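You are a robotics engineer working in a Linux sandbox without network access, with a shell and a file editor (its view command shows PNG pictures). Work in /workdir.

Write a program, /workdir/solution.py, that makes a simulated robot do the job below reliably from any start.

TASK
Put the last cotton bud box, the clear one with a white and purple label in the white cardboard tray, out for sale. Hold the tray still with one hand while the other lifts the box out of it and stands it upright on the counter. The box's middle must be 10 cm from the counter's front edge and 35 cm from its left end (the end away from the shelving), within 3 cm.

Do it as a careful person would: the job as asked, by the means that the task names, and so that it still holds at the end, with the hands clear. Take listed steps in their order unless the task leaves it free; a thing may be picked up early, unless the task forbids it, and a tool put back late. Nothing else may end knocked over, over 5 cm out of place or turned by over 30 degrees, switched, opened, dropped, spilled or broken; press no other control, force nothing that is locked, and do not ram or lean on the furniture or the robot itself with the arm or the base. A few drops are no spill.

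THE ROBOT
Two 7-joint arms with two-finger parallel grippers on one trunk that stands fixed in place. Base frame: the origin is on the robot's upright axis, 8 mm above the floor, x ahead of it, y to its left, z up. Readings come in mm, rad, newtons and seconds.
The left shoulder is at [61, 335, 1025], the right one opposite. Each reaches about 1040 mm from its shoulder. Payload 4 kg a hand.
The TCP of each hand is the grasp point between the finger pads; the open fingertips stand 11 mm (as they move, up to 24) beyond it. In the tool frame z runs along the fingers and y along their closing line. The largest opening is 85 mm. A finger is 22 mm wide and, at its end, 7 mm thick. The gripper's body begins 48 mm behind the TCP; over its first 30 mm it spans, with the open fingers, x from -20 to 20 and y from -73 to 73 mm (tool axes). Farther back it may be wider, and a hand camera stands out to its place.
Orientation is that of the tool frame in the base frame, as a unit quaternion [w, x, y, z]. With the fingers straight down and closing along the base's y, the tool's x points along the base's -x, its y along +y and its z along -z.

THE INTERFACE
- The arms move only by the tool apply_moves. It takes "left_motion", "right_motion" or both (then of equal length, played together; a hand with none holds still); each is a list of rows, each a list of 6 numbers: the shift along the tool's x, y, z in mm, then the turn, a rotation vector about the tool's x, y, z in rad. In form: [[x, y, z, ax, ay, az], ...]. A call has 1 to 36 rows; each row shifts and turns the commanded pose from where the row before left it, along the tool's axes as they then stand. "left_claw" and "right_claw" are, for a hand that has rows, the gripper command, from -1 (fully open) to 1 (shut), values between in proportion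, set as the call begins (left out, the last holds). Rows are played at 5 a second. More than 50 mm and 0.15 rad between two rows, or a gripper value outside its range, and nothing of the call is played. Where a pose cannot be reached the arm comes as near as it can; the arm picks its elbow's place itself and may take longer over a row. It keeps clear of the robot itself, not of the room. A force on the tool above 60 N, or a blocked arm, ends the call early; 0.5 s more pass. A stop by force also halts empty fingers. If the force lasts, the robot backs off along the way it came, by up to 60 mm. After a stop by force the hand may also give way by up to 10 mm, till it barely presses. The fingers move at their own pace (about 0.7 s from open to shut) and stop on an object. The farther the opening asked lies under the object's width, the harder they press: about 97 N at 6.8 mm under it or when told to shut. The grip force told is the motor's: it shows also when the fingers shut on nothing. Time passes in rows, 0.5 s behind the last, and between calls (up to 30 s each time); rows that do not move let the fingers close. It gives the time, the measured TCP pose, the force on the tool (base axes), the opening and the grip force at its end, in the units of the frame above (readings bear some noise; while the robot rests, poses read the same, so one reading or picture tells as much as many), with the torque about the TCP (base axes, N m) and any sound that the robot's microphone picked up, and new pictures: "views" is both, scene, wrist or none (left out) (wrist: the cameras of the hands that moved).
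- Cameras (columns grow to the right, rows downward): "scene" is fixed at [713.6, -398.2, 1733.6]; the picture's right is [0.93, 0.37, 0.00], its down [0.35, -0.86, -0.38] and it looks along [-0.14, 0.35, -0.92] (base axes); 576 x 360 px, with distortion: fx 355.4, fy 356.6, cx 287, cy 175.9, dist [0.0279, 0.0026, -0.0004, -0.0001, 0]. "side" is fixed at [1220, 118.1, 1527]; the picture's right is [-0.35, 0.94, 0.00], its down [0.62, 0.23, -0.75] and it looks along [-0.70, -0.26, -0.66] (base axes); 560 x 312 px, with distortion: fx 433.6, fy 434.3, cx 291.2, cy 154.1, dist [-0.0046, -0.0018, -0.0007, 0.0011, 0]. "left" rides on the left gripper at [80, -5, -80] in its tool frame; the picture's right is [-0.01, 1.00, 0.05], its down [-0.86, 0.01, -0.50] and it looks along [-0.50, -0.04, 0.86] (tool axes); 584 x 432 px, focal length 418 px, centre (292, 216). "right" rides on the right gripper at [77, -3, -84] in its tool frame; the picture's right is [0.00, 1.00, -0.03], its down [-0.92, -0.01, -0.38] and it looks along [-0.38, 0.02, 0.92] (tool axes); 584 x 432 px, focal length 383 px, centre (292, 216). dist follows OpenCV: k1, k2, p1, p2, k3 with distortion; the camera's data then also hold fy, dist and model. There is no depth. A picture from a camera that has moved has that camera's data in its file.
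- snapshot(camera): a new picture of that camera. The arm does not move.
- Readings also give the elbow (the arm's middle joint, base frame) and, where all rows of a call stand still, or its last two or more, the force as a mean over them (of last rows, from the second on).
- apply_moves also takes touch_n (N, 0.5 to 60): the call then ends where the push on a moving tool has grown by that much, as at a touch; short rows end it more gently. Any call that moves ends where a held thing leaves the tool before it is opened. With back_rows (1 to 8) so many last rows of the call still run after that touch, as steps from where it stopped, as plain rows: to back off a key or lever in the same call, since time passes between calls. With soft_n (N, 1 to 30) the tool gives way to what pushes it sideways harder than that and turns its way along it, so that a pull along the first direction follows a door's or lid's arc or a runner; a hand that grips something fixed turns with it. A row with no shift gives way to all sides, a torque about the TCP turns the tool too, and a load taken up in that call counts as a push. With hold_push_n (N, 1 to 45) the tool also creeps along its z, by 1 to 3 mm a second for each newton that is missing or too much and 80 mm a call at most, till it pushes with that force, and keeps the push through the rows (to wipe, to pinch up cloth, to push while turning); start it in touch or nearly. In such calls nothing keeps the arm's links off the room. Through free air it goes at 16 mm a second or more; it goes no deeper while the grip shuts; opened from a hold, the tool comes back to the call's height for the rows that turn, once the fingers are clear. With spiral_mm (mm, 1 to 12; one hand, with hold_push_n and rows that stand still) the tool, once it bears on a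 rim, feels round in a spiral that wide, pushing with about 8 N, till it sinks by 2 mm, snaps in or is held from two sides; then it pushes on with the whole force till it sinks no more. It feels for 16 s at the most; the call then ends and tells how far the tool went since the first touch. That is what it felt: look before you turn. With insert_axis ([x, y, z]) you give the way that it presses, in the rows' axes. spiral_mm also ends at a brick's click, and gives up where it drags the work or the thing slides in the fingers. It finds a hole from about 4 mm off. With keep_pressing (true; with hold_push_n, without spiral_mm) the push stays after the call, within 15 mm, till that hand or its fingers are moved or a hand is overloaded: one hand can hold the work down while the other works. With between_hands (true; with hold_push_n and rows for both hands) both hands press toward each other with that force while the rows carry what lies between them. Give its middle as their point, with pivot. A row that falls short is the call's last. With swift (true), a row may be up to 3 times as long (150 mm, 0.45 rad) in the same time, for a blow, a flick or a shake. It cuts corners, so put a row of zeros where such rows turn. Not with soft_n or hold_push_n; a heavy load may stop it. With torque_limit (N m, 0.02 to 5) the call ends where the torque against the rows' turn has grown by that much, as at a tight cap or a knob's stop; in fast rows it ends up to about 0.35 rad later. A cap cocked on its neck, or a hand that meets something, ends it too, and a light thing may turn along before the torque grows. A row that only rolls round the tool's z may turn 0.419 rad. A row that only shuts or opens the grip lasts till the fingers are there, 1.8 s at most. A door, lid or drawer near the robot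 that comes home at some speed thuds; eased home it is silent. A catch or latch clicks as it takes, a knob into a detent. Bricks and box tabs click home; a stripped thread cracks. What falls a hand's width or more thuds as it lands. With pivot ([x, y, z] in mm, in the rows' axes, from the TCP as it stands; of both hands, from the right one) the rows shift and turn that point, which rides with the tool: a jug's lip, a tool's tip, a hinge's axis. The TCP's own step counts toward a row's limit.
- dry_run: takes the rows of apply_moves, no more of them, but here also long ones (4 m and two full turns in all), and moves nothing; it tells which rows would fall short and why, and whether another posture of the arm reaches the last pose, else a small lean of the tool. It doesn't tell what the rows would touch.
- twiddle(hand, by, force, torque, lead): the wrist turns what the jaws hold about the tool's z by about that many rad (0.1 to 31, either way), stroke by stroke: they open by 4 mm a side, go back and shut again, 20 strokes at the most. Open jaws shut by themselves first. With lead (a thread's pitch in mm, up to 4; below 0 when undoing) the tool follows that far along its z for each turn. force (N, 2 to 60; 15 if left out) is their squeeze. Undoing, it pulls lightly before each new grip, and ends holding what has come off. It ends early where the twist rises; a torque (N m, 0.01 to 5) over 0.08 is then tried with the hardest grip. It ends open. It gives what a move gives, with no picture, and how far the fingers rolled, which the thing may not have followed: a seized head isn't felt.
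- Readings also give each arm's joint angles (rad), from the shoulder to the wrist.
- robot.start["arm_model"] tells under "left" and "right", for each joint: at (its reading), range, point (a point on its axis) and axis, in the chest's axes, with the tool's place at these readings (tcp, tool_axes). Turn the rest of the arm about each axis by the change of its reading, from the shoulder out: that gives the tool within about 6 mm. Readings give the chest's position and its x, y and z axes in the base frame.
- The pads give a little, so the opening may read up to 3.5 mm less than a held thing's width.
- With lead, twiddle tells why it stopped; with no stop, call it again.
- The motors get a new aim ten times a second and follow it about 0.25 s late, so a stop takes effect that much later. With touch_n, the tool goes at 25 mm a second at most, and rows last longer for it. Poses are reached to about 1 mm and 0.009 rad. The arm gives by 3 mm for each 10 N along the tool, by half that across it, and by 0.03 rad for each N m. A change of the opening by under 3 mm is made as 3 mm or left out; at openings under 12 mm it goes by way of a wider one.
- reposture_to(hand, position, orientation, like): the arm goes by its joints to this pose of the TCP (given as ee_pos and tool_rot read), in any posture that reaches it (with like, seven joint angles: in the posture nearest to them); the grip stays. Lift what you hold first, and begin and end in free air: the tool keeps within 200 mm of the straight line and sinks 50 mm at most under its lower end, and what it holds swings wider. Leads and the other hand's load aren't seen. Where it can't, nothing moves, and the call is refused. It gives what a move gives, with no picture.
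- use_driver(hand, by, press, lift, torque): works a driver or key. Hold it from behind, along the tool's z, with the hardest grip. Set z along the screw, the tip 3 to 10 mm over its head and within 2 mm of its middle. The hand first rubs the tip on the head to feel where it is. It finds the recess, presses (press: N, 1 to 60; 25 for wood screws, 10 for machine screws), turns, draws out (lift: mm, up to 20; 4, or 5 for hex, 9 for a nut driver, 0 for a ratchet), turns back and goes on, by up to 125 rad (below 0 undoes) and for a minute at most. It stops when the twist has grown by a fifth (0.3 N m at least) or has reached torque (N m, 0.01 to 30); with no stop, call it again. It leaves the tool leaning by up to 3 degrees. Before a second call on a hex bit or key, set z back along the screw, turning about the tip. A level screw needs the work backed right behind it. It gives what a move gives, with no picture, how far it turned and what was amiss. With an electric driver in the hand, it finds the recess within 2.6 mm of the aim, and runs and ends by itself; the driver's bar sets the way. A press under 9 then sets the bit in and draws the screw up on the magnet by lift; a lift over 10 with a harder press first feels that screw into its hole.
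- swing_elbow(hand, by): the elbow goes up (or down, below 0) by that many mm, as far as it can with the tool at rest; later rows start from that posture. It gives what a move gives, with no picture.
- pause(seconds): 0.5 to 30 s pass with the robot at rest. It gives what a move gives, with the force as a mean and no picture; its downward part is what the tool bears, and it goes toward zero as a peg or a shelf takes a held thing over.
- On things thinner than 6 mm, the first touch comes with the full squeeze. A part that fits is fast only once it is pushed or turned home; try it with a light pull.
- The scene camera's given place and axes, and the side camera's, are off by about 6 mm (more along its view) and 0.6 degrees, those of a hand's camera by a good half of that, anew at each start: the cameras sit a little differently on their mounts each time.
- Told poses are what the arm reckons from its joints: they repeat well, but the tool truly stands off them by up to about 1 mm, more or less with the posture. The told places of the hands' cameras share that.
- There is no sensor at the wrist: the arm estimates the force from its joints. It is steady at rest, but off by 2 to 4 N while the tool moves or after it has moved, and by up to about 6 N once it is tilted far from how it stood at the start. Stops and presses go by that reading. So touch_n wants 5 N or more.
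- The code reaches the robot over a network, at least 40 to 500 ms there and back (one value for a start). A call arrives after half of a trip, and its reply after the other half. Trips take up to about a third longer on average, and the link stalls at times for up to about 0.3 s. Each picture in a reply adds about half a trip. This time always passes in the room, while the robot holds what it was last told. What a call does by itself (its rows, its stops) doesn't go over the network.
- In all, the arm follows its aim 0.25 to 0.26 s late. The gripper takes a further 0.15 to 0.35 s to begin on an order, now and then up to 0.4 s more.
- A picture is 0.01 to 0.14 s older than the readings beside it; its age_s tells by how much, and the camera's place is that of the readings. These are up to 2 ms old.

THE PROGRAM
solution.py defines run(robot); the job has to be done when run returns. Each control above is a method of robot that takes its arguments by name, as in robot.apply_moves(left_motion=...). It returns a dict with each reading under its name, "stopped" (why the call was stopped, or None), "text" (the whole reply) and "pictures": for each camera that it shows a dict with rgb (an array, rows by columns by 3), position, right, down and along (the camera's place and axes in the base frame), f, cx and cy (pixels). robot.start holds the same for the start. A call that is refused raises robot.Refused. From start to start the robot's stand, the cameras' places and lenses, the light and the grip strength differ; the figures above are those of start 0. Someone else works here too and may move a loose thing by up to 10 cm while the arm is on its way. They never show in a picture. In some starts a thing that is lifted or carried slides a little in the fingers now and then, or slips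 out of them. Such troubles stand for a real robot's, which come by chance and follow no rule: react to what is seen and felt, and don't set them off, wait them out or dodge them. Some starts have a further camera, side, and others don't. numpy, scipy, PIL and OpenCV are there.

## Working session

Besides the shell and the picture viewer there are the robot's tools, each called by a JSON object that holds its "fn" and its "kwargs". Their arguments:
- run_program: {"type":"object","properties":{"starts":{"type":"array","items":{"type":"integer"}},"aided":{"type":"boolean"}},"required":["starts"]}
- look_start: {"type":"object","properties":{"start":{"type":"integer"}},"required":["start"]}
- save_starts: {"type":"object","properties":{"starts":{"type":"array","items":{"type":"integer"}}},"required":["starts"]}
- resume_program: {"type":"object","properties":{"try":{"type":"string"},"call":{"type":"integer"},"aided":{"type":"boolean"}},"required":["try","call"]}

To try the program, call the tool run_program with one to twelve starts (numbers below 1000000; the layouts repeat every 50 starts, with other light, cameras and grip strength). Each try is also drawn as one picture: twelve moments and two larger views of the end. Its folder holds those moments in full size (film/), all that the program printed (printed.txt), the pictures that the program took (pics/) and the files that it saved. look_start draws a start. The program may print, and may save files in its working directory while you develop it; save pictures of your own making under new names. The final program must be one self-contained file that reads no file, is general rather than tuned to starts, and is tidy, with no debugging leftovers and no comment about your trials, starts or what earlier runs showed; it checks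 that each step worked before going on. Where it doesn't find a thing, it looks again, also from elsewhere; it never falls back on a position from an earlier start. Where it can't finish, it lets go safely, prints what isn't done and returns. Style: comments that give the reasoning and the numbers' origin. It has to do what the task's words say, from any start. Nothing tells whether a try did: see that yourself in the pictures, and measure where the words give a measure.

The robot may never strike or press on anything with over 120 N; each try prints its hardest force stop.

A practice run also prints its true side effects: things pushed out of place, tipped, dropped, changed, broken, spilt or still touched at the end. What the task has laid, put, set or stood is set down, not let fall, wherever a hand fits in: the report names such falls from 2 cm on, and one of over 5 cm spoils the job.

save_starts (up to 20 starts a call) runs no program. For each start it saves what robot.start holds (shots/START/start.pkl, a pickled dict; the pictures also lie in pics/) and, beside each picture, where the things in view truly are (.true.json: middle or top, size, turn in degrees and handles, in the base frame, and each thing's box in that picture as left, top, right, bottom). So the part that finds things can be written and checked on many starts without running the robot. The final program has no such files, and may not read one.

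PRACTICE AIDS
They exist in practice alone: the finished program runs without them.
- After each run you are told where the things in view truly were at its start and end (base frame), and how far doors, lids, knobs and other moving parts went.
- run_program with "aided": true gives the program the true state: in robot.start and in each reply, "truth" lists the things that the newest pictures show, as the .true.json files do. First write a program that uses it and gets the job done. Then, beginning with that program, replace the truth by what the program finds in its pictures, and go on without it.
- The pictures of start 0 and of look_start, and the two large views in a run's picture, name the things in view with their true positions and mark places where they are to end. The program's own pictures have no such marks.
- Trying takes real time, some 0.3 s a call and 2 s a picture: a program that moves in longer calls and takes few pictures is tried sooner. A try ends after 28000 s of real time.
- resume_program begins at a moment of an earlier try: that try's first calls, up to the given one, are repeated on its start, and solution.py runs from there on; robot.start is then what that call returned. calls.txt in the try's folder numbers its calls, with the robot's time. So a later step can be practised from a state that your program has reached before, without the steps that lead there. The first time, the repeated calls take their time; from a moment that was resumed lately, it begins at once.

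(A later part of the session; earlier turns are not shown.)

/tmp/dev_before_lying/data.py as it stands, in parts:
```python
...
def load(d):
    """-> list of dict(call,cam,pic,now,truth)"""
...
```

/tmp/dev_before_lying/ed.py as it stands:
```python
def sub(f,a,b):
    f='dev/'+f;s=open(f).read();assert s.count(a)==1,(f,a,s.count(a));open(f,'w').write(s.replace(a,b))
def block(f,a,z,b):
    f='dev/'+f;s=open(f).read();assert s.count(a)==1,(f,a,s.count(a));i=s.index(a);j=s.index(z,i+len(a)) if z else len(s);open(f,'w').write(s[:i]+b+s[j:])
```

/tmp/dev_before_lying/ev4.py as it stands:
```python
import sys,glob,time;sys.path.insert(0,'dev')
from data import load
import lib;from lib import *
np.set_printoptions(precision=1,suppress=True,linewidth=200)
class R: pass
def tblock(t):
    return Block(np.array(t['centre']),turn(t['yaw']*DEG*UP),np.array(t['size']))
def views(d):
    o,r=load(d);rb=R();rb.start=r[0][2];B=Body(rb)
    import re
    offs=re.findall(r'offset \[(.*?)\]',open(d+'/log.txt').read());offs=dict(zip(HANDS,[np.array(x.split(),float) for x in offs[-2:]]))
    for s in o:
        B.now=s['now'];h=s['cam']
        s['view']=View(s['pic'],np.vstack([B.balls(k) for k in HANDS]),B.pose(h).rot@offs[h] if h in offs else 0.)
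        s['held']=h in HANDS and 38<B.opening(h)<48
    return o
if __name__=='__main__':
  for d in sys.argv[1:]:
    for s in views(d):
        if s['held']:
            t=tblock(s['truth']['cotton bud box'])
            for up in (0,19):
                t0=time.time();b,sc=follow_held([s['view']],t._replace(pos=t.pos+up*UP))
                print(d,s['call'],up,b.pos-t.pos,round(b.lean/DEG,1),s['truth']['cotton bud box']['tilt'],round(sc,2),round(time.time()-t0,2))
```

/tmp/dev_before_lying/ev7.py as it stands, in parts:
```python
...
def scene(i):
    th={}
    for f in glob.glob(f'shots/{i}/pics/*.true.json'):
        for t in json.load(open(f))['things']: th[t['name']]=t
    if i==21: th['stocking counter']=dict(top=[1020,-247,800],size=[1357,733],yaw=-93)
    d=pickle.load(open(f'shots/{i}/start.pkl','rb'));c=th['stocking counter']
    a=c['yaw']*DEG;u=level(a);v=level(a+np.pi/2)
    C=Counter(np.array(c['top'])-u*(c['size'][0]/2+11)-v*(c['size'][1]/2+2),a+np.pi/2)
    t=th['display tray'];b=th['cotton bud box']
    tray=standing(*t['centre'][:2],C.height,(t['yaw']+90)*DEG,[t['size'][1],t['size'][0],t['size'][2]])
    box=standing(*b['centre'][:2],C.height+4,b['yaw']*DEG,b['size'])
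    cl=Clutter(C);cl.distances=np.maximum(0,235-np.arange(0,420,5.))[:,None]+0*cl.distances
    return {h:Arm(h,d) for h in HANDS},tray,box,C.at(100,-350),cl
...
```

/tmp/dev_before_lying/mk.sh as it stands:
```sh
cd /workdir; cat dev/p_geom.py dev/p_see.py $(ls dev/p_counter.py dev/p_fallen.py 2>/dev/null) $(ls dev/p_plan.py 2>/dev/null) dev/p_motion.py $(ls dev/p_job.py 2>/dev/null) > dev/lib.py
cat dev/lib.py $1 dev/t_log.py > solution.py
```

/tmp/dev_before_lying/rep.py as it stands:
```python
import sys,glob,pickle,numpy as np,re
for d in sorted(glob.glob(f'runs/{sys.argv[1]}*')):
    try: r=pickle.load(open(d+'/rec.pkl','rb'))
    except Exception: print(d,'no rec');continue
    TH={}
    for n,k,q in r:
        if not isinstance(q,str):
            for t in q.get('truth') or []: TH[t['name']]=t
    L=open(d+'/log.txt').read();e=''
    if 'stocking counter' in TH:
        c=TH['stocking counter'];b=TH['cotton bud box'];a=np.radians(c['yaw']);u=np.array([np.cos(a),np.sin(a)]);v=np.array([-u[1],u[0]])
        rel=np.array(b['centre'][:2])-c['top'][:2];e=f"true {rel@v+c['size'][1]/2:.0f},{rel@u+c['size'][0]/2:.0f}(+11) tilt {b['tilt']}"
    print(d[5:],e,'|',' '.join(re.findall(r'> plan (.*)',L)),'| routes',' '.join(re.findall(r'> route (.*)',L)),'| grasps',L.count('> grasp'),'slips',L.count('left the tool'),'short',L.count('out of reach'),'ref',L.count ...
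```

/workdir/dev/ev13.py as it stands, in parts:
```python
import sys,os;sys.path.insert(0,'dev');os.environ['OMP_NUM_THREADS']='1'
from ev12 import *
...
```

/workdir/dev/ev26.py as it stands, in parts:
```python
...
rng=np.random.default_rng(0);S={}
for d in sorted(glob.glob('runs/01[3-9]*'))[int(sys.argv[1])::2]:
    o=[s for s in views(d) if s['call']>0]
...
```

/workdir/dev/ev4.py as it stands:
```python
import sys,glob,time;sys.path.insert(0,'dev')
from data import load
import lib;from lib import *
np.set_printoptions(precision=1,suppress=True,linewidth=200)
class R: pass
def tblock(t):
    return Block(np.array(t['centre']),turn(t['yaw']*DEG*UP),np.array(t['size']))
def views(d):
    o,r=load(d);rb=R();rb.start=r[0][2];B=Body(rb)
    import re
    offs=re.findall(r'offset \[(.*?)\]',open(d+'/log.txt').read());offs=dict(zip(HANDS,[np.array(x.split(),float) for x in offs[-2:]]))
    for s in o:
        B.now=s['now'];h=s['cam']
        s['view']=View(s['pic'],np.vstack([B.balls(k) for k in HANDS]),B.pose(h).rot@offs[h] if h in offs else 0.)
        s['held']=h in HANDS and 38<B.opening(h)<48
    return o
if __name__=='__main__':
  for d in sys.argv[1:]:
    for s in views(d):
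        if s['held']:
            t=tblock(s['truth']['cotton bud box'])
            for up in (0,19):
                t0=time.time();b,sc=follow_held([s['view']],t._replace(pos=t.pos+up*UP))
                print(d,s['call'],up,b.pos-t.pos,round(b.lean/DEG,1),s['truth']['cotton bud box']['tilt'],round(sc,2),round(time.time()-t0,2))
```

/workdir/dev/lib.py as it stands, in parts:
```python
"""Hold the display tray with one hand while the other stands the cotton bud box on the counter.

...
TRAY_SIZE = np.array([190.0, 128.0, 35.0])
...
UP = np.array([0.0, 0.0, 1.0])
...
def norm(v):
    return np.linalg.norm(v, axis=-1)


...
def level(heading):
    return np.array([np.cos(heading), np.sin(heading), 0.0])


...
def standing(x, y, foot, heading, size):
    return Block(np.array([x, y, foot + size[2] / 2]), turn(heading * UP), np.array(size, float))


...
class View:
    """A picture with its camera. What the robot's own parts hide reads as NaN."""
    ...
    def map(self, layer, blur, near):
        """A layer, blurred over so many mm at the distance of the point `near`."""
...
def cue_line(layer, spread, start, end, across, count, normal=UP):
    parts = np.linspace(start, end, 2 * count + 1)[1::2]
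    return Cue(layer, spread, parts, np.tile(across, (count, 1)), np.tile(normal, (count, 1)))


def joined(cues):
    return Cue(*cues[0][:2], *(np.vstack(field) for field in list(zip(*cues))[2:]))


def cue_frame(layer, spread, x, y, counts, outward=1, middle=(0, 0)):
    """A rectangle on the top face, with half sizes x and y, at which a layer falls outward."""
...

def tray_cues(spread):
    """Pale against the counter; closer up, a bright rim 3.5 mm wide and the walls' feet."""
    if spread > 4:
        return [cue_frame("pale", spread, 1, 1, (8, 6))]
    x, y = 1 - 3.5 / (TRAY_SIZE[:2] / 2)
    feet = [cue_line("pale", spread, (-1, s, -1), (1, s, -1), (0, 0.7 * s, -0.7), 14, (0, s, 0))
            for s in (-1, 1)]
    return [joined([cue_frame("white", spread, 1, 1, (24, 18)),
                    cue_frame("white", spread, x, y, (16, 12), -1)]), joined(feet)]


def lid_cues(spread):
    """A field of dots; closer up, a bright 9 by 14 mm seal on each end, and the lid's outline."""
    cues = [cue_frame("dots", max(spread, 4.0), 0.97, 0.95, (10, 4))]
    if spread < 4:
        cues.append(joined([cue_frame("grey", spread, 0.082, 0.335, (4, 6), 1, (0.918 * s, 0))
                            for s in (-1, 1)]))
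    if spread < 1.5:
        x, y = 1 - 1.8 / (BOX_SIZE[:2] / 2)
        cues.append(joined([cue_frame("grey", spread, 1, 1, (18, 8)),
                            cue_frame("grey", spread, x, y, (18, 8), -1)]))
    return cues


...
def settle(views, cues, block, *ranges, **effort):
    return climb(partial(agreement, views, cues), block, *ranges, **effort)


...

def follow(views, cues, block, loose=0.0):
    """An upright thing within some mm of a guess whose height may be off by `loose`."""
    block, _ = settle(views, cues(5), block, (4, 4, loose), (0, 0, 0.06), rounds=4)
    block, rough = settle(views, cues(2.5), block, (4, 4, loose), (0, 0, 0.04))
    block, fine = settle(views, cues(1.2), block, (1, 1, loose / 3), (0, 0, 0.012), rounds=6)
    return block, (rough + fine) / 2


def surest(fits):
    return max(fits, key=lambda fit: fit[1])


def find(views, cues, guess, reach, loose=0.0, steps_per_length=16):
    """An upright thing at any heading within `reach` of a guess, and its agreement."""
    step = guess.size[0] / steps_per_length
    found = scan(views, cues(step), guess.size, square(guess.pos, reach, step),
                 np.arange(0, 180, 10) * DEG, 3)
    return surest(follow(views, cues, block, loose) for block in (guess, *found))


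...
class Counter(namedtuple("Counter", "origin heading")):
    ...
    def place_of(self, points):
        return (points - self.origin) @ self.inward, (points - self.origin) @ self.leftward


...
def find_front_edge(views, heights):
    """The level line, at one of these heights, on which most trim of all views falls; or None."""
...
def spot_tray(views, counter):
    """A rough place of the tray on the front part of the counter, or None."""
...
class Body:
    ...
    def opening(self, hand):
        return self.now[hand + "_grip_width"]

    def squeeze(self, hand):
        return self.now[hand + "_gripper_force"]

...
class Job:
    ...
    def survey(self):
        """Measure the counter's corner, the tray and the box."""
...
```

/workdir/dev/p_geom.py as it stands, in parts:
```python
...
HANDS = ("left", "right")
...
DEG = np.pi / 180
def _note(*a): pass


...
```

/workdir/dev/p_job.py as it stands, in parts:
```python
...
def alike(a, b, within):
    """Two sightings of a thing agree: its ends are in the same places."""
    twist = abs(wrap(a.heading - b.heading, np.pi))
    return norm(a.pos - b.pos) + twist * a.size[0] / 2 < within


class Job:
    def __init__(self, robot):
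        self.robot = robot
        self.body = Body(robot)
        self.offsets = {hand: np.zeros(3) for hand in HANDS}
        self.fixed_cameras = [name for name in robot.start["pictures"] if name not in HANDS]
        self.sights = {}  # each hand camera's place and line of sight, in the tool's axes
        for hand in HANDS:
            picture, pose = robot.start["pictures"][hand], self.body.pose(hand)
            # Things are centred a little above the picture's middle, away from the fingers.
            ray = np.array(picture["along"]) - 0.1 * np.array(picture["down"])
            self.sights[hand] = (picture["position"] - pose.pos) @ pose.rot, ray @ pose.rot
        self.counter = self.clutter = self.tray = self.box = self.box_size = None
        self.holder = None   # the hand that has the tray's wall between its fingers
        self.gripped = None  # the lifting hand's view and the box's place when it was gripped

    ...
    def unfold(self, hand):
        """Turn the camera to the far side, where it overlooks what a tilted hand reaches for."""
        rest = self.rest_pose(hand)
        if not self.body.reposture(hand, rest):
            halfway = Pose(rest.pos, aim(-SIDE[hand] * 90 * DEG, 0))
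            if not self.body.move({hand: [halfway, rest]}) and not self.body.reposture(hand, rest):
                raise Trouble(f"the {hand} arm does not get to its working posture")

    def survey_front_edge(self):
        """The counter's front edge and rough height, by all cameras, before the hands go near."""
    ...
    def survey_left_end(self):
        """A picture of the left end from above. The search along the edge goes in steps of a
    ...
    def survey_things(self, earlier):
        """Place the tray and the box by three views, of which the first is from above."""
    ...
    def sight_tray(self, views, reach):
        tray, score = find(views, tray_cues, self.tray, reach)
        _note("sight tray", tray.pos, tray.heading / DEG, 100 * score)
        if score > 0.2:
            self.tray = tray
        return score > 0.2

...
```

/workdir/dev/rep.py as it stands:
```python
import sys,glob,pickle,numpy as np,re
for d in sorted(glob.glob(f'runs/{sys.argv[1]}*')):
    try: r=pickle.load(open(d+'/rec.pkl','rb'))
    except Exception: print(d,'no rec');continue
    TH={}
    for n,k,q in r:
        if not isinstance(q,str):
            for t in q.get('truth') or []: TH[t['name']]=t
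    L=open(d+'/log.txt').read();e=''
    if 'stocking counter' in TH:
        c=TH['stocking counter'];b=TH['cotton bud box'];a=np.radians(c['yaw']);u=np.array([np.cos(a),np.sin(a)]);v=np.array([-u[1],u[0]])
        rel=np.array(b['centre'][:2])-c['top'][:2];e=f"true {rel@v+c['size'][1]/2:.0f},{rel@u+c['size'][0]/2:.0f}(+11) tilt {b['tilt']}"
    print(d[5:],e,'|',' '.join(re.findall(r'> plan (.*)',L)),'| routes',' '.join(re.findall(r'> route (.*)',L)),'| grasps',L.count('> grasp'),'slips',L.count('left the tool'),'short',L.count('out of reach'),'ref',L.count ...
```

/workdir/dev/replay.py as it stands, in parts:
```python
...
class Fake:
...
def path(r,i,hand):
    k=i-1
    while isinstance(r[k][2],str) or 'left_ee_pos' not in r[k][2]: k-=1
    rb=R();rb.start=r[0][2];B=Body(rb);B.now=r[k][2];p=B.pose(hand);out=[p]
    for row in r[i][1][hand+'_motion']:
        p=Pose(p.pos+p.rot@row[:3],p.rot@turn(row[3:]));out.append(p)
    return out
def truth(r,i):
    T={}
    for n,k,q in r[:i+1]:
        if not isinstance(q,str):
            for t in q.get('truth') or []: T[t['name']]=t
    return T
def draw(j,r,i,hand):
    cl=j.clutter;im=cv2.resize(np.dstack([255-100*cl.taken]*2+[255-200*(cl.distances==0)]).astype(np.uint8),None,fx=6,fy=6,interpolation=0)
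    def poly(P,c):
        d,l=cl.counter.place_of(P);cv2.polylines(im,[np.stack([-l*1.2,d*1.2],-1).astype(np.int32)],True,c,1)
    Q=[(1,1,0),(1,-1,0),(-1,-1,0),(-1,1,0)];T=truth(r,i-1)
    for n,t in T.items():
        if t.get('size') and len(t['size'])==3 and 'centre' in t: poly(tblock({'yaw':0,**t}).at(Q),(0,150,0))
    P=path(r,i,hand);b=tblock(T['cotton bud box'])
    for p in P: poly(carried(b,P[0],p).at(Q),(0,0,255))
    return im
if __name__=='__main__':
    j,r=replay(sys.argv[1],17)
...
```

View /workdir/dev/sheet.png

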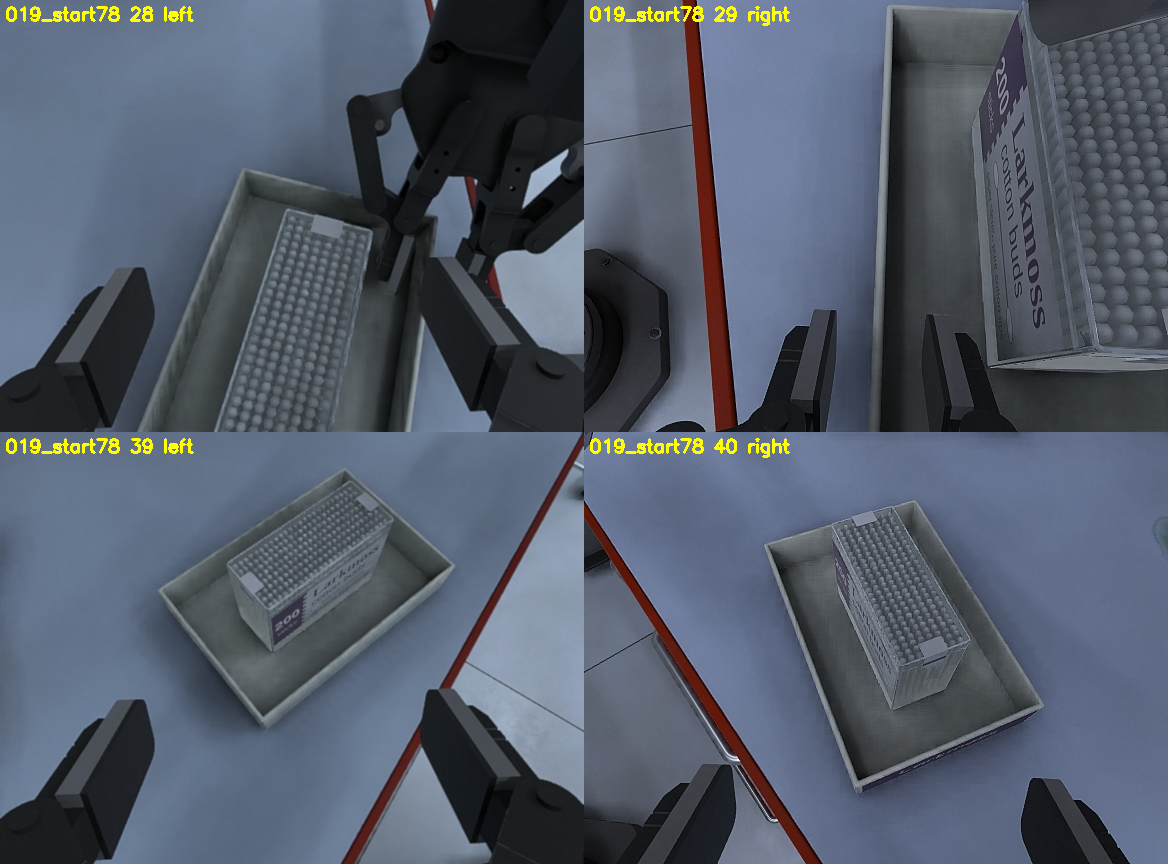

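```bash
cd /workdir && cat > /tmp/e.py <<'EOF'
import sys;sys.path.insert(0,'dev')
from ed import *
block('p_see.py','def tray_cues(spread):','def lid_cues','''def tray_cues(spread):
    """Pale against the counter; closer up, a bright rim 3.5 mm wide and the walls' feet."""
    if spread > 4:
        # The outline runs along the feet of the near walls and the rim of the far ones.
        rim = cue_frame("pale", spread, 1, 1, (8, 6))
        return [joined([rim._replace(parts=rim.parts - 2 * UP, normal=rim.across),
                        rim._replace(normal=UP / 3 - rim.across)])]
    x, y = 1 - 3.5 / (TRAY_SIZE[:2] / 2)
    feet = [cue_line("pale", spread, (-1, s, -1), (1, s, -1), (0, 0.7 * s, -0.7), 14, (0, s, 0))
            for s in (-1, 1)]
    return [joined([cue_frame("white", spread, 1, 1, (24, 18)),
                    cue_frame("white", spread, x, y, (16, 12), -1)]), joined(feet)]


''')
block('p_see.py','def follow(views, cues, block, loose=0.0):','def surest','''def refine(views, cues, block, loose=0.0):
    """An upright thing within some mm of a guess whose height may be off by `loose`."""
    block, rough = settle(views, cues(2.5), block, (4, 4, loose), (0, 0, 0.04))
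    block, fine = settle(views, cues(1.2), block, (1, 1, loose / 3), (0, 0, 0.012), rounds=6)
    return block, (rough + fine) / 2


def follow(views, cues, block, loose=0.0):
    """The same from a rougher guess."""
    block, _ = settle(views, cues(5), block, (4, 4, loose), (0, 0, 0.06), rounds=4)
    return refine(views, cues, block, loose)


''')
sub('p_see.py','''    return surest(follow(views, cues, block, loose) for block in (guess, *found))
''','''    return surest([refine(views, cues, guess, loose),
                   *(follow(views, cues, block, loose) for block in (guess, *found))])
''')
EOF
cp dev/lib.py dev/lib_old.py; python3 /tmp/e.py && sh dev/mk.sh
cat > dev/ev28.py <<'EOF'
import os;os.environ['OMP_NUM_THREADS']='1'
import sys;sys.path.insert(0,'dev')
from ev4 import *
import lib_old
cv2.setNumThreads(1)
def old(V,g): return lib_old.find(V,lib_old.tray_cues,g,200)
def new(V,g): return find(V,tray_cues,g,200)
rng=np.random.default_rng(0);S={}
for d in sorted(glob.glob('runs/01[3-9]*'))[int(sys.argv[1])::2]:
    o=[s for s in views(d) if s['call']>0]
    for a,b in zip(o,o[1:]):
        if a['cam']=='left' and b['cam']=='right' and b['call']==a['call']+1:
            tt=tblock(b['truth']['display tray']);t=standing(*tt.pos[:2],tt.foot,tt.heading+np.pi/2,tt.size[[1,0,2]])
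            g=t._replace(pos=t.pos+rng.choice([3,80])*level(rng.uniform(0,7)))
            for f in (old,new):
                x,sc=f([a['view'],b['view']],g);e=norm(x.pos-t.pos);S.setdefault(f.__name__,[]).append((e,sc))
                if e>6 or sc<.25: print(d,a['call'],f.__name__,round(e),round(sc,2),round(norm(g.pos-t.pos)),x.pos,flush=True)
for k,v in S.items(): v=np.array(v);print(k,len(v),(v[:,0]>6).sum(),np.median(v[:,0]),100*np.percentile(v[v[:,0]<6,1],[0,5,50]))
EOF
(python3 dev/ev28.py 0 > /tmp/a 2>&1 & python3 dev/ev28.py 1 > /tmp/b 2>&1; wait); cat /tmp/a /tmp/b
```

```text
runs/019_start78 56 old 3 0.21 3 [ 700.2 -209.8  802. ]
runs/019_start78 56 new 3 0.22 3 [ 700.3 -210.1  802. ]
old 107 0 1.516026469584293 [21.5 29.4 44.3]
new 107 0 1.5186518224265428 [21.6 29.4 44.3]
runs/013_start15 86 old 112 0.08 80 [786.1 -43.9 816. ]
runs/013_start15 86 new 85 0.06 80 [790.1 -75.3 816. ]
runs/014_start18 154 old 361 0.08 80 [989.7 213.6 822. ]
runs/014_start18 154 new 63 0.12 80 [744.   17.8 822. ]
runs/014_start8 95 old 22 0.11 80 [734.1 -50.3 820. ]
runs/014_start8 95 new 46 0.22 80 [766.9 -39.6 820. ]
runs/015_start18 86 old 272 0.09 80 [531.5 131.2 822. ]
runs/015_start18 86 new 259 0.13 80 [542.8 124.7 822. ]
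runs/015_start18 114 old 2 0.15 3 [740.9 -44.5 822. ]
runs/015_start18 114 new 2 0.15 3 [741.  -44.5 822. ]
runs/015_start32 80 old 23 0.14 80 [ 794.9 -136.8  794. ]
runs/015_start32 80 new 3 0.16 80 [ 798.4 -161.6  794. ]
runs/015_start32 107 old 1 0.16 3 [ 799. -160.  794.]
runs/015_start32 107 new 42 0.19 3 [ 822.3 -123.7  794. ]
runs/017_start78 19 old 187 0.26 3 [ 520.8 -166.3  802. ]
old 121 6 1.3248739649211774 [14.9 27.5 42.2]
new 121 5 1.3091942871835534 [14.9 26.8 42.1]
```

```bash
cd /workdir && cat > /tmp/e.py <<'EOF'
import sys;sys.path.insert(0,'dev')
from ed import *
block('p_job.py','    def sight_tray(self, views, reach):','    def unmoved','''    def sight_tray(self, views, reach):
        """Update the tray's place if the views show it on the counter."""
        tray, score = find(views, tray_cues, self.tray, reach)
        _note("sight tray", tray.pos, tray.heading / DEG, 100 * score)
        found = (score > (0.2 if alike(tray, self.tray, 10) else 0.25)
                 and self.counter.place_of(tray.pos)[0] > -10)
        if found:
            self.tray = tray
        return found

''')
EOF
python3 /tmp/e.py && sh dev/mk.sh
cat > dev/ev29.py <<'EOF'
import os;os.environ['OMP_NUM_THREADS']='1'
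import sys;sys.path.insert(0,'dev')
from replay import *
import ev7
cv2.setNumThreads(1)
k=int(sys.argv[1]);E=[]
for i in list(range(50))[k::2]:
    try: A,tray,box,goal,cl=ev7.scene(i)
    except Exception as e: print(i,'noscene');continue
    d=pickle.load(open(f'shots/{i}/start.pkl','rb'))
    c=find_front_edge([View(p) for p in d['pictures'].values()],np.arange(650,960,5.))
    p=spot_tray([View(p) for n,p in d['pictures'].items() if n not in HANDS],c)
    E.append(-1 if p is None else round(norm((p-tray.pos)[:2])))
print('spot',E);E=[]
for d in sorted(glob.glob('runs/01[6-9]*'))[k::2]:
    f=Fake(d,99);j=Job(f)
    try:
        j.survey_front_edge();[j.unfold(h) for h in HANDS];j.survey_things(j.survey_left_end())
    except Exception as e: print(d,'EXC',repr(e));continue
    T=truth(f.r,f.n);E.append((round(norm(j.tray.pos-T['display tray']['centre'])),round(norm(j.box.pos-T['cotton bud box']['centre']))))
print('survey',E)
EOF
(python3 dev/ev29.py 0 > /tmp/a 2>&1 & python3 dev/ev29.py 1 > /tmp/b 2>&1; wait); cat /tmp/a /tmp/b
```

```text
spot [13, 24, 18, 3, 10, 12, 12, 14, 7, 8, 3, 8, 4, 3, 14, 10, 11, 9, 8, 9, 13, 3, 8, 11, 10]
survey [(6, 6), (1, 1), (2, 2), (1, 1), (2, 2), (1, 1), (3, 3), (4, 3), (1, 1), (4, 4), (1, 1), (1, 1), (3, 3), (4, 3), (1, 1), (2, 1)]
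spot [16, 13, 8, 13, 8, 9, 7, 7, 6, 5, 9, 8, 8, 10, 2, 6, 7, 13, 7, 20, 5, 7, 8, 4, 10]
survey [(2, 2), (1, 1), (2, 2), (3, 3), (2, 2), (1, 2), (2, 2), (1, 1), (2, 3), (3, 3), (1, 2), (4, 3), (2, 2), (2, 2), (2, 1), (3, 4)]
```

{"fn": "run_program", "kwargs": {"starts": [98,78,70,89,99,60,148,103,120,115], "aided": true}}

```text
start 98: the program ran to its end; ended at 163 s after 75 calls; force stops 0; side effects: none; picture: runs/020_start98/film.png
truly, at the start (base frame, mm): display tray middle [682.0, -188.0, 818.0], turned -21.0 degrees; cotton bud box middle [682.0, -188.0, 842.0], turned -111.0 degrees
truly, at the end (base frame, mm): display tray middle [681.0, -193.0, 818.0], turned -21.0 degrees; cotton bud box middle [683.0, 137.0, 838.0], turned -86.0 degrees; labeller hundreds dial middle [846.0, 65.0, 847.0], turned to 30.0 degrees (shut 0.0, open 270.0); labeller tens dial middle [875.0, 38.0, 847.0], turned to 60.0 degrees (shut 0.0, open 270.0); counter scale tare button middle [891.0, 184.0, 818.0], slid to -0.0 (shut 0.0, open 2.0); labeller units dial middle [904.0, 10.0, 847.0], turned to 0.0 degrees (shut 0.0, open 270.0); price labeller middle [925.0, 4.0, 820.0], turned -43.0 degrees; price label roll middle [938.0, 58.0, 818.0], turned -43.0 degrees; face cream carton middle [901.0, 394.0, 855.0], turned -85.0 degrees; counter scale middle [977.0, 232.0, 809.0], turned -95.0 degrees; sponge middle [792.0, -614.0, 816.0]
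truly, parts that move: counter scale tare button slides from 0 (shut) to 2 (open) mm: -0 at the start, -0 to -0 on the way, -0 at the end; labels drawer slides from 0 (shut) to 383 (open) mm: 47.4 at the start, 47.4 to 47.4 on the way, 47.4 at the end; labeller hundreds dial turns from 0 (shut) to 270 (open) degrees: 30 at the start, 30 to 30 on the way, 30 at the end; labeller tens dial turns from 0 (shut) to 270 (open) degrees: 60 at the start, 60 to 60 on the way, 60 at the end; labeller units dial turns from 0 (shut) to 270 (open) degrees: 0 at the start, 0 to 0 on the way, 0 at the end; labeller trigger turns from 0 (shut) to 15 (open) degrees: -0 at the start, -0 to -0 on the way, -0 at the end; print button slides from 0 (shut) to 3 (open) mm: -0 at the start, -0 to -0 on the way, -0 at the end
The box stands 100 mm from the front edge and 348 mm from the left end.

start 78: the program ran to its end; ended at 124 s after 56 calls; force stops 0; side effects: none; picture: runs/020_start78/film.png
truly, at the start (base frame, mm): display tray middle [703.0, -209.0, 802.0], turned -19.0 degrees; cotton bud box middle [703.0, -209.0, 826.0], turned -109.0 degrees; stocking counter top [936.0, -243.0, 785.0], turned -93.0 degrees
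truly, at the end (base frame, mm): display tray middle [704.0, -209.0, 802.0], turned -19.0 degrees; cotton bud box middle [692.0, 89.0, 822.0], turned -92.0 degrees; stocking counter top [936.0, -243.0, 785.0], turned -93.0 degrees; labeller hundreds dial middle [864.0, 53.0, 831.0], turned to 30.0 degrees (shut 0.0, open 270.0); counter scale tare button middle [878.0, 164.0, 803.0], slid to -0.0 (shut 0.0, open 2.0); labeller tens dial middle [891.0, 24.0, 831.0], turned to 60.0 degrees (shut 0.0, open 270.0); labeller units dial middle [917.0, -4.0, 831.0], turned to 0.0 degrees (shut 0.0, open 270.0); price labeller middle [937.0, -12.0, 804.0], turned -47.0 degrees; price label roll middle [954.0, 40.0, 802.0], turned -47.0 degrees; face cream carton middle [887.0, 372.0, 838.0], turned -83.0 degrees; counter scale middle [968.0, 217.0, 793.0], turned -93.0 degrees; labeller trigger middle [944.0, -78.0, 804.0], turned to -0.0 degrees (shut 0.0, open 15.0); labels drawer middle [769.0, -115.0, 645.0], slid to 0.0 (shut 0.0, open 372.0)
truly, parts that move: counter scale tare button slides from 0 (shut) to 2 (open) mm: -0 at the start, -0 to -0 on the way, -0 at the end; labels drawer slides from 0 (shut) to 372 (open) mm: 0 at the start, 0 to 0 on the way, 0 at the end; labeller trigger turns from 0 (shut) to 15 (open) degrees: -0 at the start, -0 to -0 on the way, -0 at the end; labeller tens dial turns from 0 (shut) to 270 (open) degrees: 60 at the start, 60 to 60 on the way, 60 at the end; labeller units dial turns from 0 (shut) to 270 (open) degrees: 0 at the start, 0 to 0 on the way, 0 at the end; labeller hundreds dial turns from 0 (shut) to 270 (open) degrees: 30 at the start, 30 to 30 on the way, 30 at the end; print button slides from 0 (shut) to 3 (open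) mm: -0 at the start, -0 to -0 on the way, -0 at the end; testers drawer slides from 0 (shut) to 372 (open) mm: 0 at the start, 0 to 0 on the way, 0 at the end
The box stands 98 mm from the front edge and 350 mm from the left end.

start 70: the program ran to its end; ended at 117 s after 50 calls; force stops 0; side effects: none; picture: runs/020_start70/film.png
truly, at the start (base frame, mm): display tray middle [752.0, -197.0, 840.0], turned -16.0 degrees; cotton bud box middle [752.0, -197.0, 865.0], turned -106.0 degrees; stocking counter top [1008.0, -250.0, 822.0], turned -94.0 degrees
truly, at the end (base frame, mm): display tray middle [752.0, -197.0, 840.0], turned -16.0 degrees; cotton bud box middle [759.0, 120.0, 861.0], turned -116.0 degrees; stocking counter top [1008.0, -250.0, 822.0], turned -94.0 degrees; counter scale tare button middle [960.0, 182.0, 841.0], slid to -0.0 (shut 0.0, open 2.0); labeller hundreds dial middle [998.0, 94.0, 870.0], turned to 30.0 degrees (shut 0.0, open 270.0); labeller tens dial middle [998.0, 54.0, 870.0], turned to 60.0 degrees (shut 0.0, open 270.0); labeller units dial middle [998.0, 13.0, 870.0], turned to 0.0 degrees (shut 0.0, open 270.0); price labeller middle [1008.0, -7.0, 843.0], turned -90.0 degrees; labeller trigger middle [967.0, -62.0, 843.0], turned to -0.0 degrees (shut 0.0, open 15.0); face cream carton middle [974.0, 392.0, 878.0], turned -84.0 degrees; price label roll middle [1057.0, 21.0, 840.0], turned -90.0 degrees; counter scale middle [1054.0, 228.0, 831.0], turned -94.0 degrees
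truly, parts that move: counter scale tare button slides from 0 (shut) to 2 (open) mm: -0 at the start, -0 to -0 on the way, -0 at the end; labeller trigger turns from 0 (shut) to 15 (open) degrees: -0 at the start, -0 to -0 on the way, -0 at the end; labels drawer slides from 0 (shut) to 388 (open) mm: 0 at the start, 0 to 0 on the way, 0 at the end; labeller units dial turns from 0 (shut) to 270 (open) degrees: 0 at the start, 0 to 0 on the way, 0 at the end; labeller tens dial turns from 0 (shut) to 270 (open) degrees: 60 at the start, 60 to 60 on the way, 60 at the end; labeller hundreds dial turns from 0 (shut) to 270 (open) degrees: 30 at the start, 30 to 30 on the way, 30 at the end; testers drawer slides from 0 (shut) to 388 (open) mm: 0 at the start, 0 to 0 on the way, 0 at the end; counter cupboard door turns from 0 (shut) to 115 (open) degrees: 0 at the start, 0 to 0 on the way, 0 at the end
The box stands 100 mm from the front edge and 350 mm from the left end.

start 89: the program ran to its end; ended at 119 s after 50 calls; force stops 0; side effects: none; picture: runs/020_start89/film.png
truly, at the start (base frame, mm): display tray middle [696.0, -226.0, 809.0], turned -16.0 degrees; cotton bud box middle [696.0, -226.0, 833.0], turned -106.0 degrees; stocking counter top [944.0, -263.0, 792.0], turned -94.0 degrees
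truly, at the end (base frame, mm): display tray middle [676.0, -278.0, 809.0], turned -17.0 degrees; cotton bud box middle [702.0, 74.0, 829.0], turned -106.0 degrees; stocking counter top [944.0, -263.0, 792.0], turned -94.0 degrees; labeller hundreds dial middle [904.0, 59.0, 838.0], turned to 30.0 degrees (shut 0.0, open 270.0); counter scale tare button middle [889.0, 149.0, 810.0], slid to -0.0 (shut 0.0, open 2.0); labeller tens dial middle [921.0, 24.0, 838.0], turned to 60.0 degrees (shut 0.0, open 270.0); labeller units dial middle [938.0, -11.0, 838.0], turned to 0.0 degrees (shut 0.0, open 270.0); price labeller middle [955.0, -24.0, 811.0], turned -64.0 degrees; face cream carton middle [905.0, 356.0, 846.0], turned -84.0 degrees; labeller trigger middle [943.0, -89.0, 811.0], turned to -0.0 degrees (shut 0.0, open 15.0); price label roll middle [986.0, 21.0, 809.0], turned -64.0 degrees; counter scale middle [983.0, 198.0, 800.0], turned -94.0 degrees; labels drawer middle [777.0, -132.0, 652.0], slid to 0.0 (shut 0.0, open 374.0)
truly, parts that move: counter scale tare button slides from 0 (shut) to 2 (open) mm: -0 at the start, -0 to -0 on the way, -0 at the end; labels drawer slides from 0 (shut) to 374 (open) mm: 0 at the start, 0 to 0 on the way, 0 at the end; labeller trigger turns from 0 (shut) to 15 (open) degrees: -0 at the start, -0 to -0 on the way, -0 at the end; labeller units dial turns from 0 (shut) to 270 (open) degrees: 0 at the start, 0 to 0 on the way, 0 at the end; labeller tens dial turns from 0 (shut) to 270 (open) degrees: 60 at the start, 60 to 60 on the way, 60 at the end; labeller hundreds dial turns from 0 (shut) to 270 (open) degrees: 30 at the start, 30 to 30 on the way, 30 at the end; counter cupboard door turns from 0 (shut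) to 115 (open) degrees: 0 at the start, 0 to 0 on the way, 0 at the end
The box stands 99 mm from the front edge and 353 mm from the left end.

start 99: the program ran to its end; ended at 134 s after 57 calls; force stops 0; side effects: none; picture: runs/020_start99/film.png
truly, at the start (base frame, mm): display tray middle [727.0, -168.0, 801.0], turned -12.0 degrees; cotton bud box middle [727.0, -168.0, 825.0], turned -102.0 degrees; stocking counter top [964.0, -190.0, 783.0], turned -91.0 degrees
truly, at the end (base frame, mm): display tray middle [717.0, -153.0, 801.0], turned -12.0 degrees; cotton bud box middle [712.0, 140.0, 821.0], turned -86.0 degrees; stocking counter top [964.0, -190.0, 783.0], turned -91.0 degrees; counter scale tare button middle [900.0, 218.0, 803.0], slid to -0.0 (shut 0.0, open 2.0); labeller hundreds dial middle [929.0, 137.0, 830.0], turned to 30.0 degrees (shut 0.0, open 270.0); labeller tens dial middle [936.0, 98.0, 830.0], turned to 60.0 degrees (shut 0.0, open 270.0); labeller units dial middle [943.0, 59.0, 830.0], turned to 0.0 degrees (shut 0.0, open 270.0); price labeller middle [955.0, 42.0, 803.0], turned -80.0 degrees; labeller trigger middle [925.0, -17.0, 803.0], turned to -0.0 degrees (shut 0.0, open 15.0); face cream carton middle [901.0, 425.0, 837.0], turned -81.0 degrees; counter scale middle [985.0, 271.0, 793.0], turned -91.0 degrees; price label roll middle [997.0, 77.0, 801.0], turned -80.0 degrees; labels drawer middle [793.0, -65.0, 644.0], slid to 0.0 (shut 0.0, open 373.0)
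truly, parts that move: counter scale tare button slides from 0 (shut) to 2 (open) mm: -0 at the start, -0 to -0 on the way, -0 at the end; labeller hundreds dial turns from 0 (shut) to 270 (open) degrees: 30 at the start, 30 to 30 on the way, 30 at the end; labeller trigger turns from 0 (shut) to 15 (open) degrees: -0 at the start, -0 to -0 on the way, -0 at the end; labels drawer slides from 0 (shut) to 373 (open) mm: 0 at the start, 0 to 0 on the way, 0 at the end; labeller units dial turns from 0 (shut) to 270 (open) degrees: 0 at the start, 0 to 0 on the way, 0 at the end; labeller tens dial turns from 0 (shut) to 270 (open) degrees: 60 at the start, 60 to 60 on the way, 60 at the end; print button slides from 0 (shut) to 3 (open) mm: -0 at the start, -0 to -0 on the way, -0 at the end; testers drawer slides from 0 (shut) to 373 (open) mm: 45.1 at the start, 45.1 to 45.1 on the way, 45.1 at the end
The box stands 100 mm from the front edge and 350 mm from the left end.

start 60: the program ran to its end; ended at 116 s after 50 calls; force stops 0; side effects: none; picture: runs/020_start60/film.png
truly, at the start (base frame, mm): display tray middle [766.0, -142.0, 839.0], turned 18.0 degrees; cotton bud box middle [777.0, -146.0, 864.0], turned -89.0 degrees; stocking counter top [1026.0, -169.0, 821.0], turned -89.0 degrees
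truly, at the end (base frame, mm): display tray middle [767.0, -142.0, 839.0], turned 18.0 degrees; cotton bud box middle [750.0, 178.0, 860.0], turned -126.0 degrees; stocking counter top [1026.0, -169.0, 821.0], turned -89.0 degrees; labeller hundreds dial middle [951.0, 145.0, 869.0], turned to 30.0 degrees (shut 0.0, open 270.0); counter scale tare button middle [944.0, 249.0, 840.0], slid to -0.0 (shut 0.0, open 2.0); labeller tens dial middle [976.0, 113.0, 869.0], turned to 60.0 degrees (shut 0.0, open 270.0); labeller units dial middle [1001.0, 81.0, 869.0], turned to 0.0 degrees (shut 0.0, open 270.0); price labeller middle [1021.0, 72.0, 842.0], turned -52.0 degrees; face cream carton middle [937.0, 465.0, 877.0], turned -79.0 degrees; price label roll middle [1043.0, 124.0, 839.0], turned -52.0 degrees; counter scale middle [1030.0, 309.0, 830.0], turned -89.0 degrees; labeller trigger middle [1023.0, 3.0, 842.0], turned to -0.0 degrees (shut 0.0, open 15.0)
truly, parts that move: counter scale tare button slides from 0 (shut) to 2 (open) mm: -0 at the start, -0 to -0 on the way, -0 at the end; labeller hundreds dial turns from 0 (shut) to 270 (open) degrees: 30 at the start, 30 to 30 on the way, 30 at the end; labeller trigger turns from 0 (shut) to 15 (open) degrees: -0 at the start, -0 to -0 on the way, -0 at the end; labels drawer slides from 0 (shut) to 386 (open) mm: 0 at the start, 0 to 0 on the way, 0 at the end; labeller units dial turns from 0 (shut) to 270 (open) degrees: 0 at the start, 0 to 0 on the way, 0 at the end; labeller tens dial turns from 0 (shut) to 270 (open) degrees: 60 at the start, 60 to 60 on the way, 60 at the end
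The box stands 103 mm from the front edge and 350 mm from the left end.

start 148: the program ran to its end; ended at 108 s after 50 calls; force stops 0; side effects: none; picture: runs/020_start148/film.png
truly, at the start (base frame, mm): display tray middle [682.0, -188.0, 818.0], turned -21.0 degrees; cotton bud box middle [682.0, -188.0, 842.0], turned -111.0 degrees; stocking counter top [922.0, -231.0, 800.0], turned -95.0 degrees
truly, at the end (base frame, mm): display tray middle [684.0, -189.0, 818.0], turned -21.0 degrees; cotton bud box middle [681.0, 135.0, 838.0], turned -88.0 degrees; stocking counter top [922.0, -231.0, 800.0], turned -95.0 degrees; labeller hundreds dial middle [846.0, 65.0, 847.0], turned to 30.0 degrees (shut 0.0, open 270.0); labeller tens dial middle [875.0, 38.0, 847.0], turned to 60.0 degrees (shut 0.0, open 270.0); counter scale tare button middle [891.0, 184.0, 818.0], slid to -0.0 (shut 0.0, open 2.0); labeller units dial middle [904.0, 10.0, 847.0], turned to 0.0 degrees (shut 0.0, open 270.0); price labeller middle [925.0, 4.0, 820.0], turned -43.0 degrees; face cream carton middle [901.0, 394.0, 855.0], turned -85.0 degrees; price label roll middle [938.0, 58.0, 818.0], turned -43.0 degrees; counter scale middle [977.0, 232.0, 809.0], turned -95.0 degrees; sponge middle [792.0, -614.0, 816.0]
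truly, parts that move: counter scale tare button slides from 0 (shut) to 2 (open) mm: -0 at the start, -0 to -0 on the way, -0 at the end; labeller hundreds dial turns from 0 (shut) to 270 (open) degrees: 30 at the start, 30 to 30 on the way, 30 at the end; labels drawer slides from 0 (shut) to 383 (open) mm: 47.4 at the start, 47.4 to 47.4 on the way, 47.4 at the end; labeller tens dial turns from 0 (shut) to 270 (open) degrees: 60 at the start, 60 to 60 on the way, 60 at the end; labeller units dial turns from 0 (shut) to 270 (open) degrees: 0 at the start, 0 to 0 on the way, 0 at the end; labeller trigger turns from 0 (shut) to 15 (open) degrees: -0 at the start, -0 to -0 on the way, -0 at the end; print button slides from 0 (shut) to 3 (open) mm: -0 at the start, -0 to -0 on the way, -0 at the end
The box stands 97 mm from the front edge and 350 mm from the left end.

start 103: the program ran to its end; ended at 179 s after 76 calls; force stops 0; side effects: none; picture: runs/020_start103/film.png
truly, at the start (base frame, mm): display tray middle [688.0, -163.0, 823.0], turned -21.0 degrees; cotton bud box middle [688.0, -163.0, 848.0], turned -111.0 degrees; stocking counter top [928.0, -222.0, 806.0], turned -95.0 degrees
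truly, at the end (base frame, mm): display tray middle [689.0, -164.0, 823.0], turned -21.0 degrees; cotton bud box middle [680.0, 150.0, 844.0], turned -85.0 degrees; stocking counter top [928.0, -222.0, 806.0], turned -95.0 degrees; labeller hundreds dial middle [874.0, 118.0, 854.0], turned to 30.0 degrees (shut 0.0, open 270.0); counter scale tare button middle [887.0, 206.0, 826.0], slid to -0.0 (shut 0.0, open 2.0); labeller tens dial middle [892.0, 82.0, 854.0], turned to 60.0 degrees (shut 0.0, open 270.0); labeller units dial middle [909.0, 45.0, 854.0], turned to 0.0 degrees (shut 0.0, open 270.0); price labeller middle [927.0, 31.0, 826.0], turned -64.0 degrees; face cream carton middle [899.0, 419.0, 862.0], turned -85.0 degrees; sponge middle [787.0, -570.0, 822.0]; price label roll middle [959.0, 78.0, 824.0], turned -64.0 degrees; labeller trigger middle [913.0, -36.0, 826.0], turned to -0.0 degrees (shut 0.0, open 15.0); counter scale middle [977.0, 255.0, 815.0], turned -95.0 degrees
truly, parts that move: counter scale tare button slides from 0 (shut) to 2 (open) mm: -0 at the start, -0 to -0 on the way, -0 at the end; labeller hundreds dial turns from 0 (shut) to 270 (open) degrees: 30 at the start, 30 to 30 on the way, 30 at the end; labeller trigger turns from 0 (shut) to 15 (open) degrees: -0 at the start, -0 to -0 on the way, -0 at the end; labels drawer slides from 0 (shut) to 387 (open) mm: 52.3 at the start, 52.3 to 52.3 on the way, 52.3 at the end; labeller units dial turns from 0 (shut) to 270 (open) degrees: 0 at the start, 0 to 0 on the way, 0 at the end; labeller tens dial turns from 0 (shut) to 270 (open) degrees: 60 at the start, 60 to 60 on the way, 60 at the end; counter cupboard door turns from 0 (shut) to 115 (open) degrees: 11.9 at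 the start, 11.9 to 11.9 on the way, 11.9 at the end; print button slides from 0 (shut) to 3 (open) mm: -0 at the start, -0 to -0 on the way, -0 at the end
The box stands 97 mm from the front edge and 349 mm from the left end.

start 120: the program ran to its end; ended at 191 s after 82 calls; force stops 0; side effects: none; picture: runs/020_start120/film.png
truly, at the start (base frame, mm): display tray middle [752.0, -197.0, 840.0], turned -16.0 degrees; cotton bud box middle [752.0, -197.0, 865.0], turned -106.0 degrees; stocking counter top [1008.0, -250.0, 822.0], turned -94.0 degrees
truly, at the end (base frame, mm): display tray middle [777.0, -116.0, 840.0], turned -16.0 degrees; cotton bud box middle [759.0, 118.0, 861.0], turned -91.0 degrees; stocking counter top [1008.0, -250.0, 822.0], turned -94.0 degrees; counter scale tare button middle [960.0, 182.0, 841.0], slid to -0.0 (shut 0.0, open 2.0); labeller hundreds dial middle [998.0, 94.0, 870.0], turned to 30.0 degrees (shut 0.0, open 270.0); labeller tens dial middle [998.0, 54.0, 870.0], turned to 60.0 degrees (shut 0.0, open 270.0); labeller units dial middle [998.0, 13.0, 870.0], turned to 0.0 degrees (shut 0.0, open 270.0); price labeller middle [1008.0, -7.0, 843.0], turned -90.0 degrees; labeller trigger middle [967.0, -62.0, 843.0], turned to -0.0 degrees (shut 0.0, open 15.0); face cream carton middle [974.0, 392.0, 878.0], turned -84.0 degrees; price label roll middle [1057.0, 21.0, 840.0], turned -90.0 degrees; counter scale middle [1054.0, 228.0, 831.0], turned -94.0 degrees; labels drawer middle [837.0, -112.0, 677.0], slid to 0.0 (shut 0.0, open 388.0)
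truly, parts that move: counter scale tare button slides from 0 (shut) to 2 (open) mm: -0 at the start, -0 to -0 on the way, -0 at the end; labeller trigger turns from 0 (shut) to 15 (open) degrees: -0 at the start, -0 to -0 on the way, -0 at the end; labels drawer slides from 0 (shut) to 388 (open) mm: 0 at the start, 0 to 0 on the way, 0 at the end; labeller units dial turns from 0 (shut) to 270 (open) degrees: 0 at the start, 0 to 0 on the way, 0 at the end; labeller tens dial turns from 0 (shut) to 270 (open) degrees: 60 at the start, 60 to 60 on the way, 60 at the end; labeller hundreds dial turns from 0 (shut) to 270 (open) degrees: 30 at the start, 30 to 30 on the way, 30 at the end; testers drawer slides from 0 (shut) to 388 (open) mm: 0 at the start, 0 to 0 on the way, 0 at the end; counter cupboard door turns from 0 (shut) to 115 (open) degrees: 0 at the start, 0 to 0 on the way, 0 at the end
The box stands 99 mm from the front edge and 352 mm from the left end.

start 115: the program ran to its end; ended at 174 s after 75 calls; force stops 0; side effects: none; picture: runs/020_start115/film.png
truly, at the start (base frame, mm): display tray middle [751.0, -150.0, 816.0], turned -24.0 degrees; cotton bud box middle [751.0, -150.0, 840.0], turned -114.0 degrees; stocking counter top [989.0, -208.0, 798.0], turned -94.0 degrees
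truly, at the end (base frame, mm): display tray middle [751.0, -152.0, 816.0], turned -24.0 degrees; cotton bud box middle [745.0, 154.0, 836.0], turned -83.0 degrees; stocking counter top [989.0, -208.0, 798.0], turned -94.0 degrees; labeller hundreds dial middle [909.0, 99.0, 845.0], turned to 30.0 degrees (shut 0.0, open 270.0); labeller tens dial middle [938.0, 71.0, 845.0], turned to 60.0 degrees (shut 0.0, open 270.0); counter scale tare button middle [947.0, 203.0, 817.0], slid to -0.0 (shut 0.0, open 2.0); labeller units dial middle [966.0, 44.0, 845.0], turned to 0.0 degrees (shut 0.0, open 270.0); price labeller middle [987.0, 37.0, 818.0], turned -44.0 degrees; price label roll middle [1001.0, 91.0, 816.0], turned -44.0 degrees; face cream carton middle [959.0, 417.0, 853.0], turned -84.0 degrees; labeller trigger middle [998.0, -29.0, 818.0], turned to -0.0 degrees (shut 0.0, open 15.0); counter scale middle [1037.0, 256.0, 807.0], turned -94.0 degrees; labels drawer middle [820.0, -71.0, 656.0], slid to 0.0 (shut 0.0, open 383.0)
truly, parts that move: counter scale tare button slides from 0 (shut) to 2 (open) mm: -0 at the start, -0 to -0 on the way, -0 at the end; labeller hundreds dial turns from 0 (shut) to 270 (open) degrees: 30 at the start, 30 to 30 on the way, 30 at the end; labeller tens dial turns from 0 (shut) to 270 (open) degrees: 60 at the start, 60 to 60 on the way, 60 at the end; labeller units dial turns from 0 (shut) to 270 (open) degrees: 0 at the start, 0 to 0 on the way, 0 at the end; labels drawer slides from 0 (shut) to 383 (open) mm: 0 at the start, 0 to 0 on the way, 0 at the end; labeller trigger turns from 0 (shut) to 15 (open) degrees: -0 at the start, -0 to -0 on the way, -0 at the end; testers drawer slides from 0 (shut) to 383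 (open) mm: 0 at the start, 0 to 0 on the way, 0 at the end; counter cupboard door turns from 0 (shut) to 115 (open) degrees: 0 at the start, 0 to 0 on the way, 0 at the end
The box stands 100 mm from the front edge and 348 mm from the left end.
```

```bash
cd /workdir && python3 dev/rep.py 020 | cut -c1-230; cat > dev/ev30.py <<'EOF'
import os;os.environ['OMP_NUM_THREADS']='1'
import sys;sys.path.insert(0,'dev')
from replay import *
from multiprocessing import Pool
def one(d):
    f=Fake(d,999);j=Job(f);j.survey();r=f.r;im=None
    for i,(n,k,q) in enumerate(r):
        for h in HANDS:
            if h+'_motion' in k and len(k[h+'_motion'])>10 and 'touch_n' not in k:
                m=i-1
                while isinstance(r[m][2],str) or 'left_ee_pos' not in r[m][2]: m-=1
                if 38<r[m][2][h+'_grip_width']<48 and r[m][2][h+'_gripper_force']>8:
                    x=draw(j,r,i,h);im=x if im is None else np.minimum(im,x);hand=h
    cv2.putText(im,d[5:]+' '+hand,(10,50),0,1.2,(0,0,0),2)
    return cv2.resize(im,None,fx=.42,fy=.42,interpolation=cv2.INTER_AREA)
if __name__=='__main__':
    with Pool(2) as P: ims=P.map(one,sorted(glob.glob('runs/'+sys.argv[1]+'*')),1)
    ims+=[ims[0]*0]*(-len(ims)%3)
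    cv2.imwrite('dev/sheet.png',np.vstack([np.hstack(ims[k:k+3]) for k in range(0,len(ims),3)]))
EOF
python3 dev/ev30.py 020
```

```text
020_start103 true 92,339(+11) tilt 0 | right 71.4 0.0 20.0 left 28.2 3.0 0.0 | routes 2.7 3.2 | grasps 1 slips 0 short 0 ref 0 | 97  349 
020_start115 true 99,337(+11) tilt 0 | right 84.3 0.0 30.0 left 45.5 7.0 0.0 | routes 5.5 | grasps 1 slips 0 short 0 ref 0 | 100  348 
020_start120 true 98,340(+11) tilt 0 | right 82.4 0.0 30.0 left 41.9 7.0 0.0 | routes 6.4 | grasps 2 slips 0 short 0 ref 0 | 99  352 
020_start148 true 96,337(+11) tilt 0 | left 73.8 18.0 0.0 | routes 4.1 | grasps 1 slips 0 short 0 ref 0 | 97  350 
020_start60 true 101,336(+11) tilt 0 | right 67.2 -7.0 0.0 | routes 31.0 | grasps 1 slips 0 short 1 ref 0 | 103  350 
020_start70 true 98,338(+11) tilt 0 | right 82.5 0.0 0.0 | routes 48.1 | grasps 1 slips 0 short 0 ref 0 | 100  350 
020_start78 true 96,342(+11) tilt 0 | left 80.9 18.0 0.0 | routes 5.6 | grasps 2 slips 0 short 0 ref 0 | 98  350 
020_start89 true 94,346(+11) tilt 0 | right 72.4 0.0 0.0 | routes 34.0 | grasps 1 slips 0 short 0 ref 0 | 99  353 
020_start98 true 98,335(+11) tilt 0 | right 74.8 0.0 20.0 left 39.3 7.0 0.0 | routes 2.4 | grasps 1 slips 0 short 0 ref 0 | 100  348 
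020_start99 true 100,337(+11) tilt 0 | left 76.1 18.0 0.0 | routes 5.3 | grasps 2 slips 0 short 0 ref 0 | 100  350 
```

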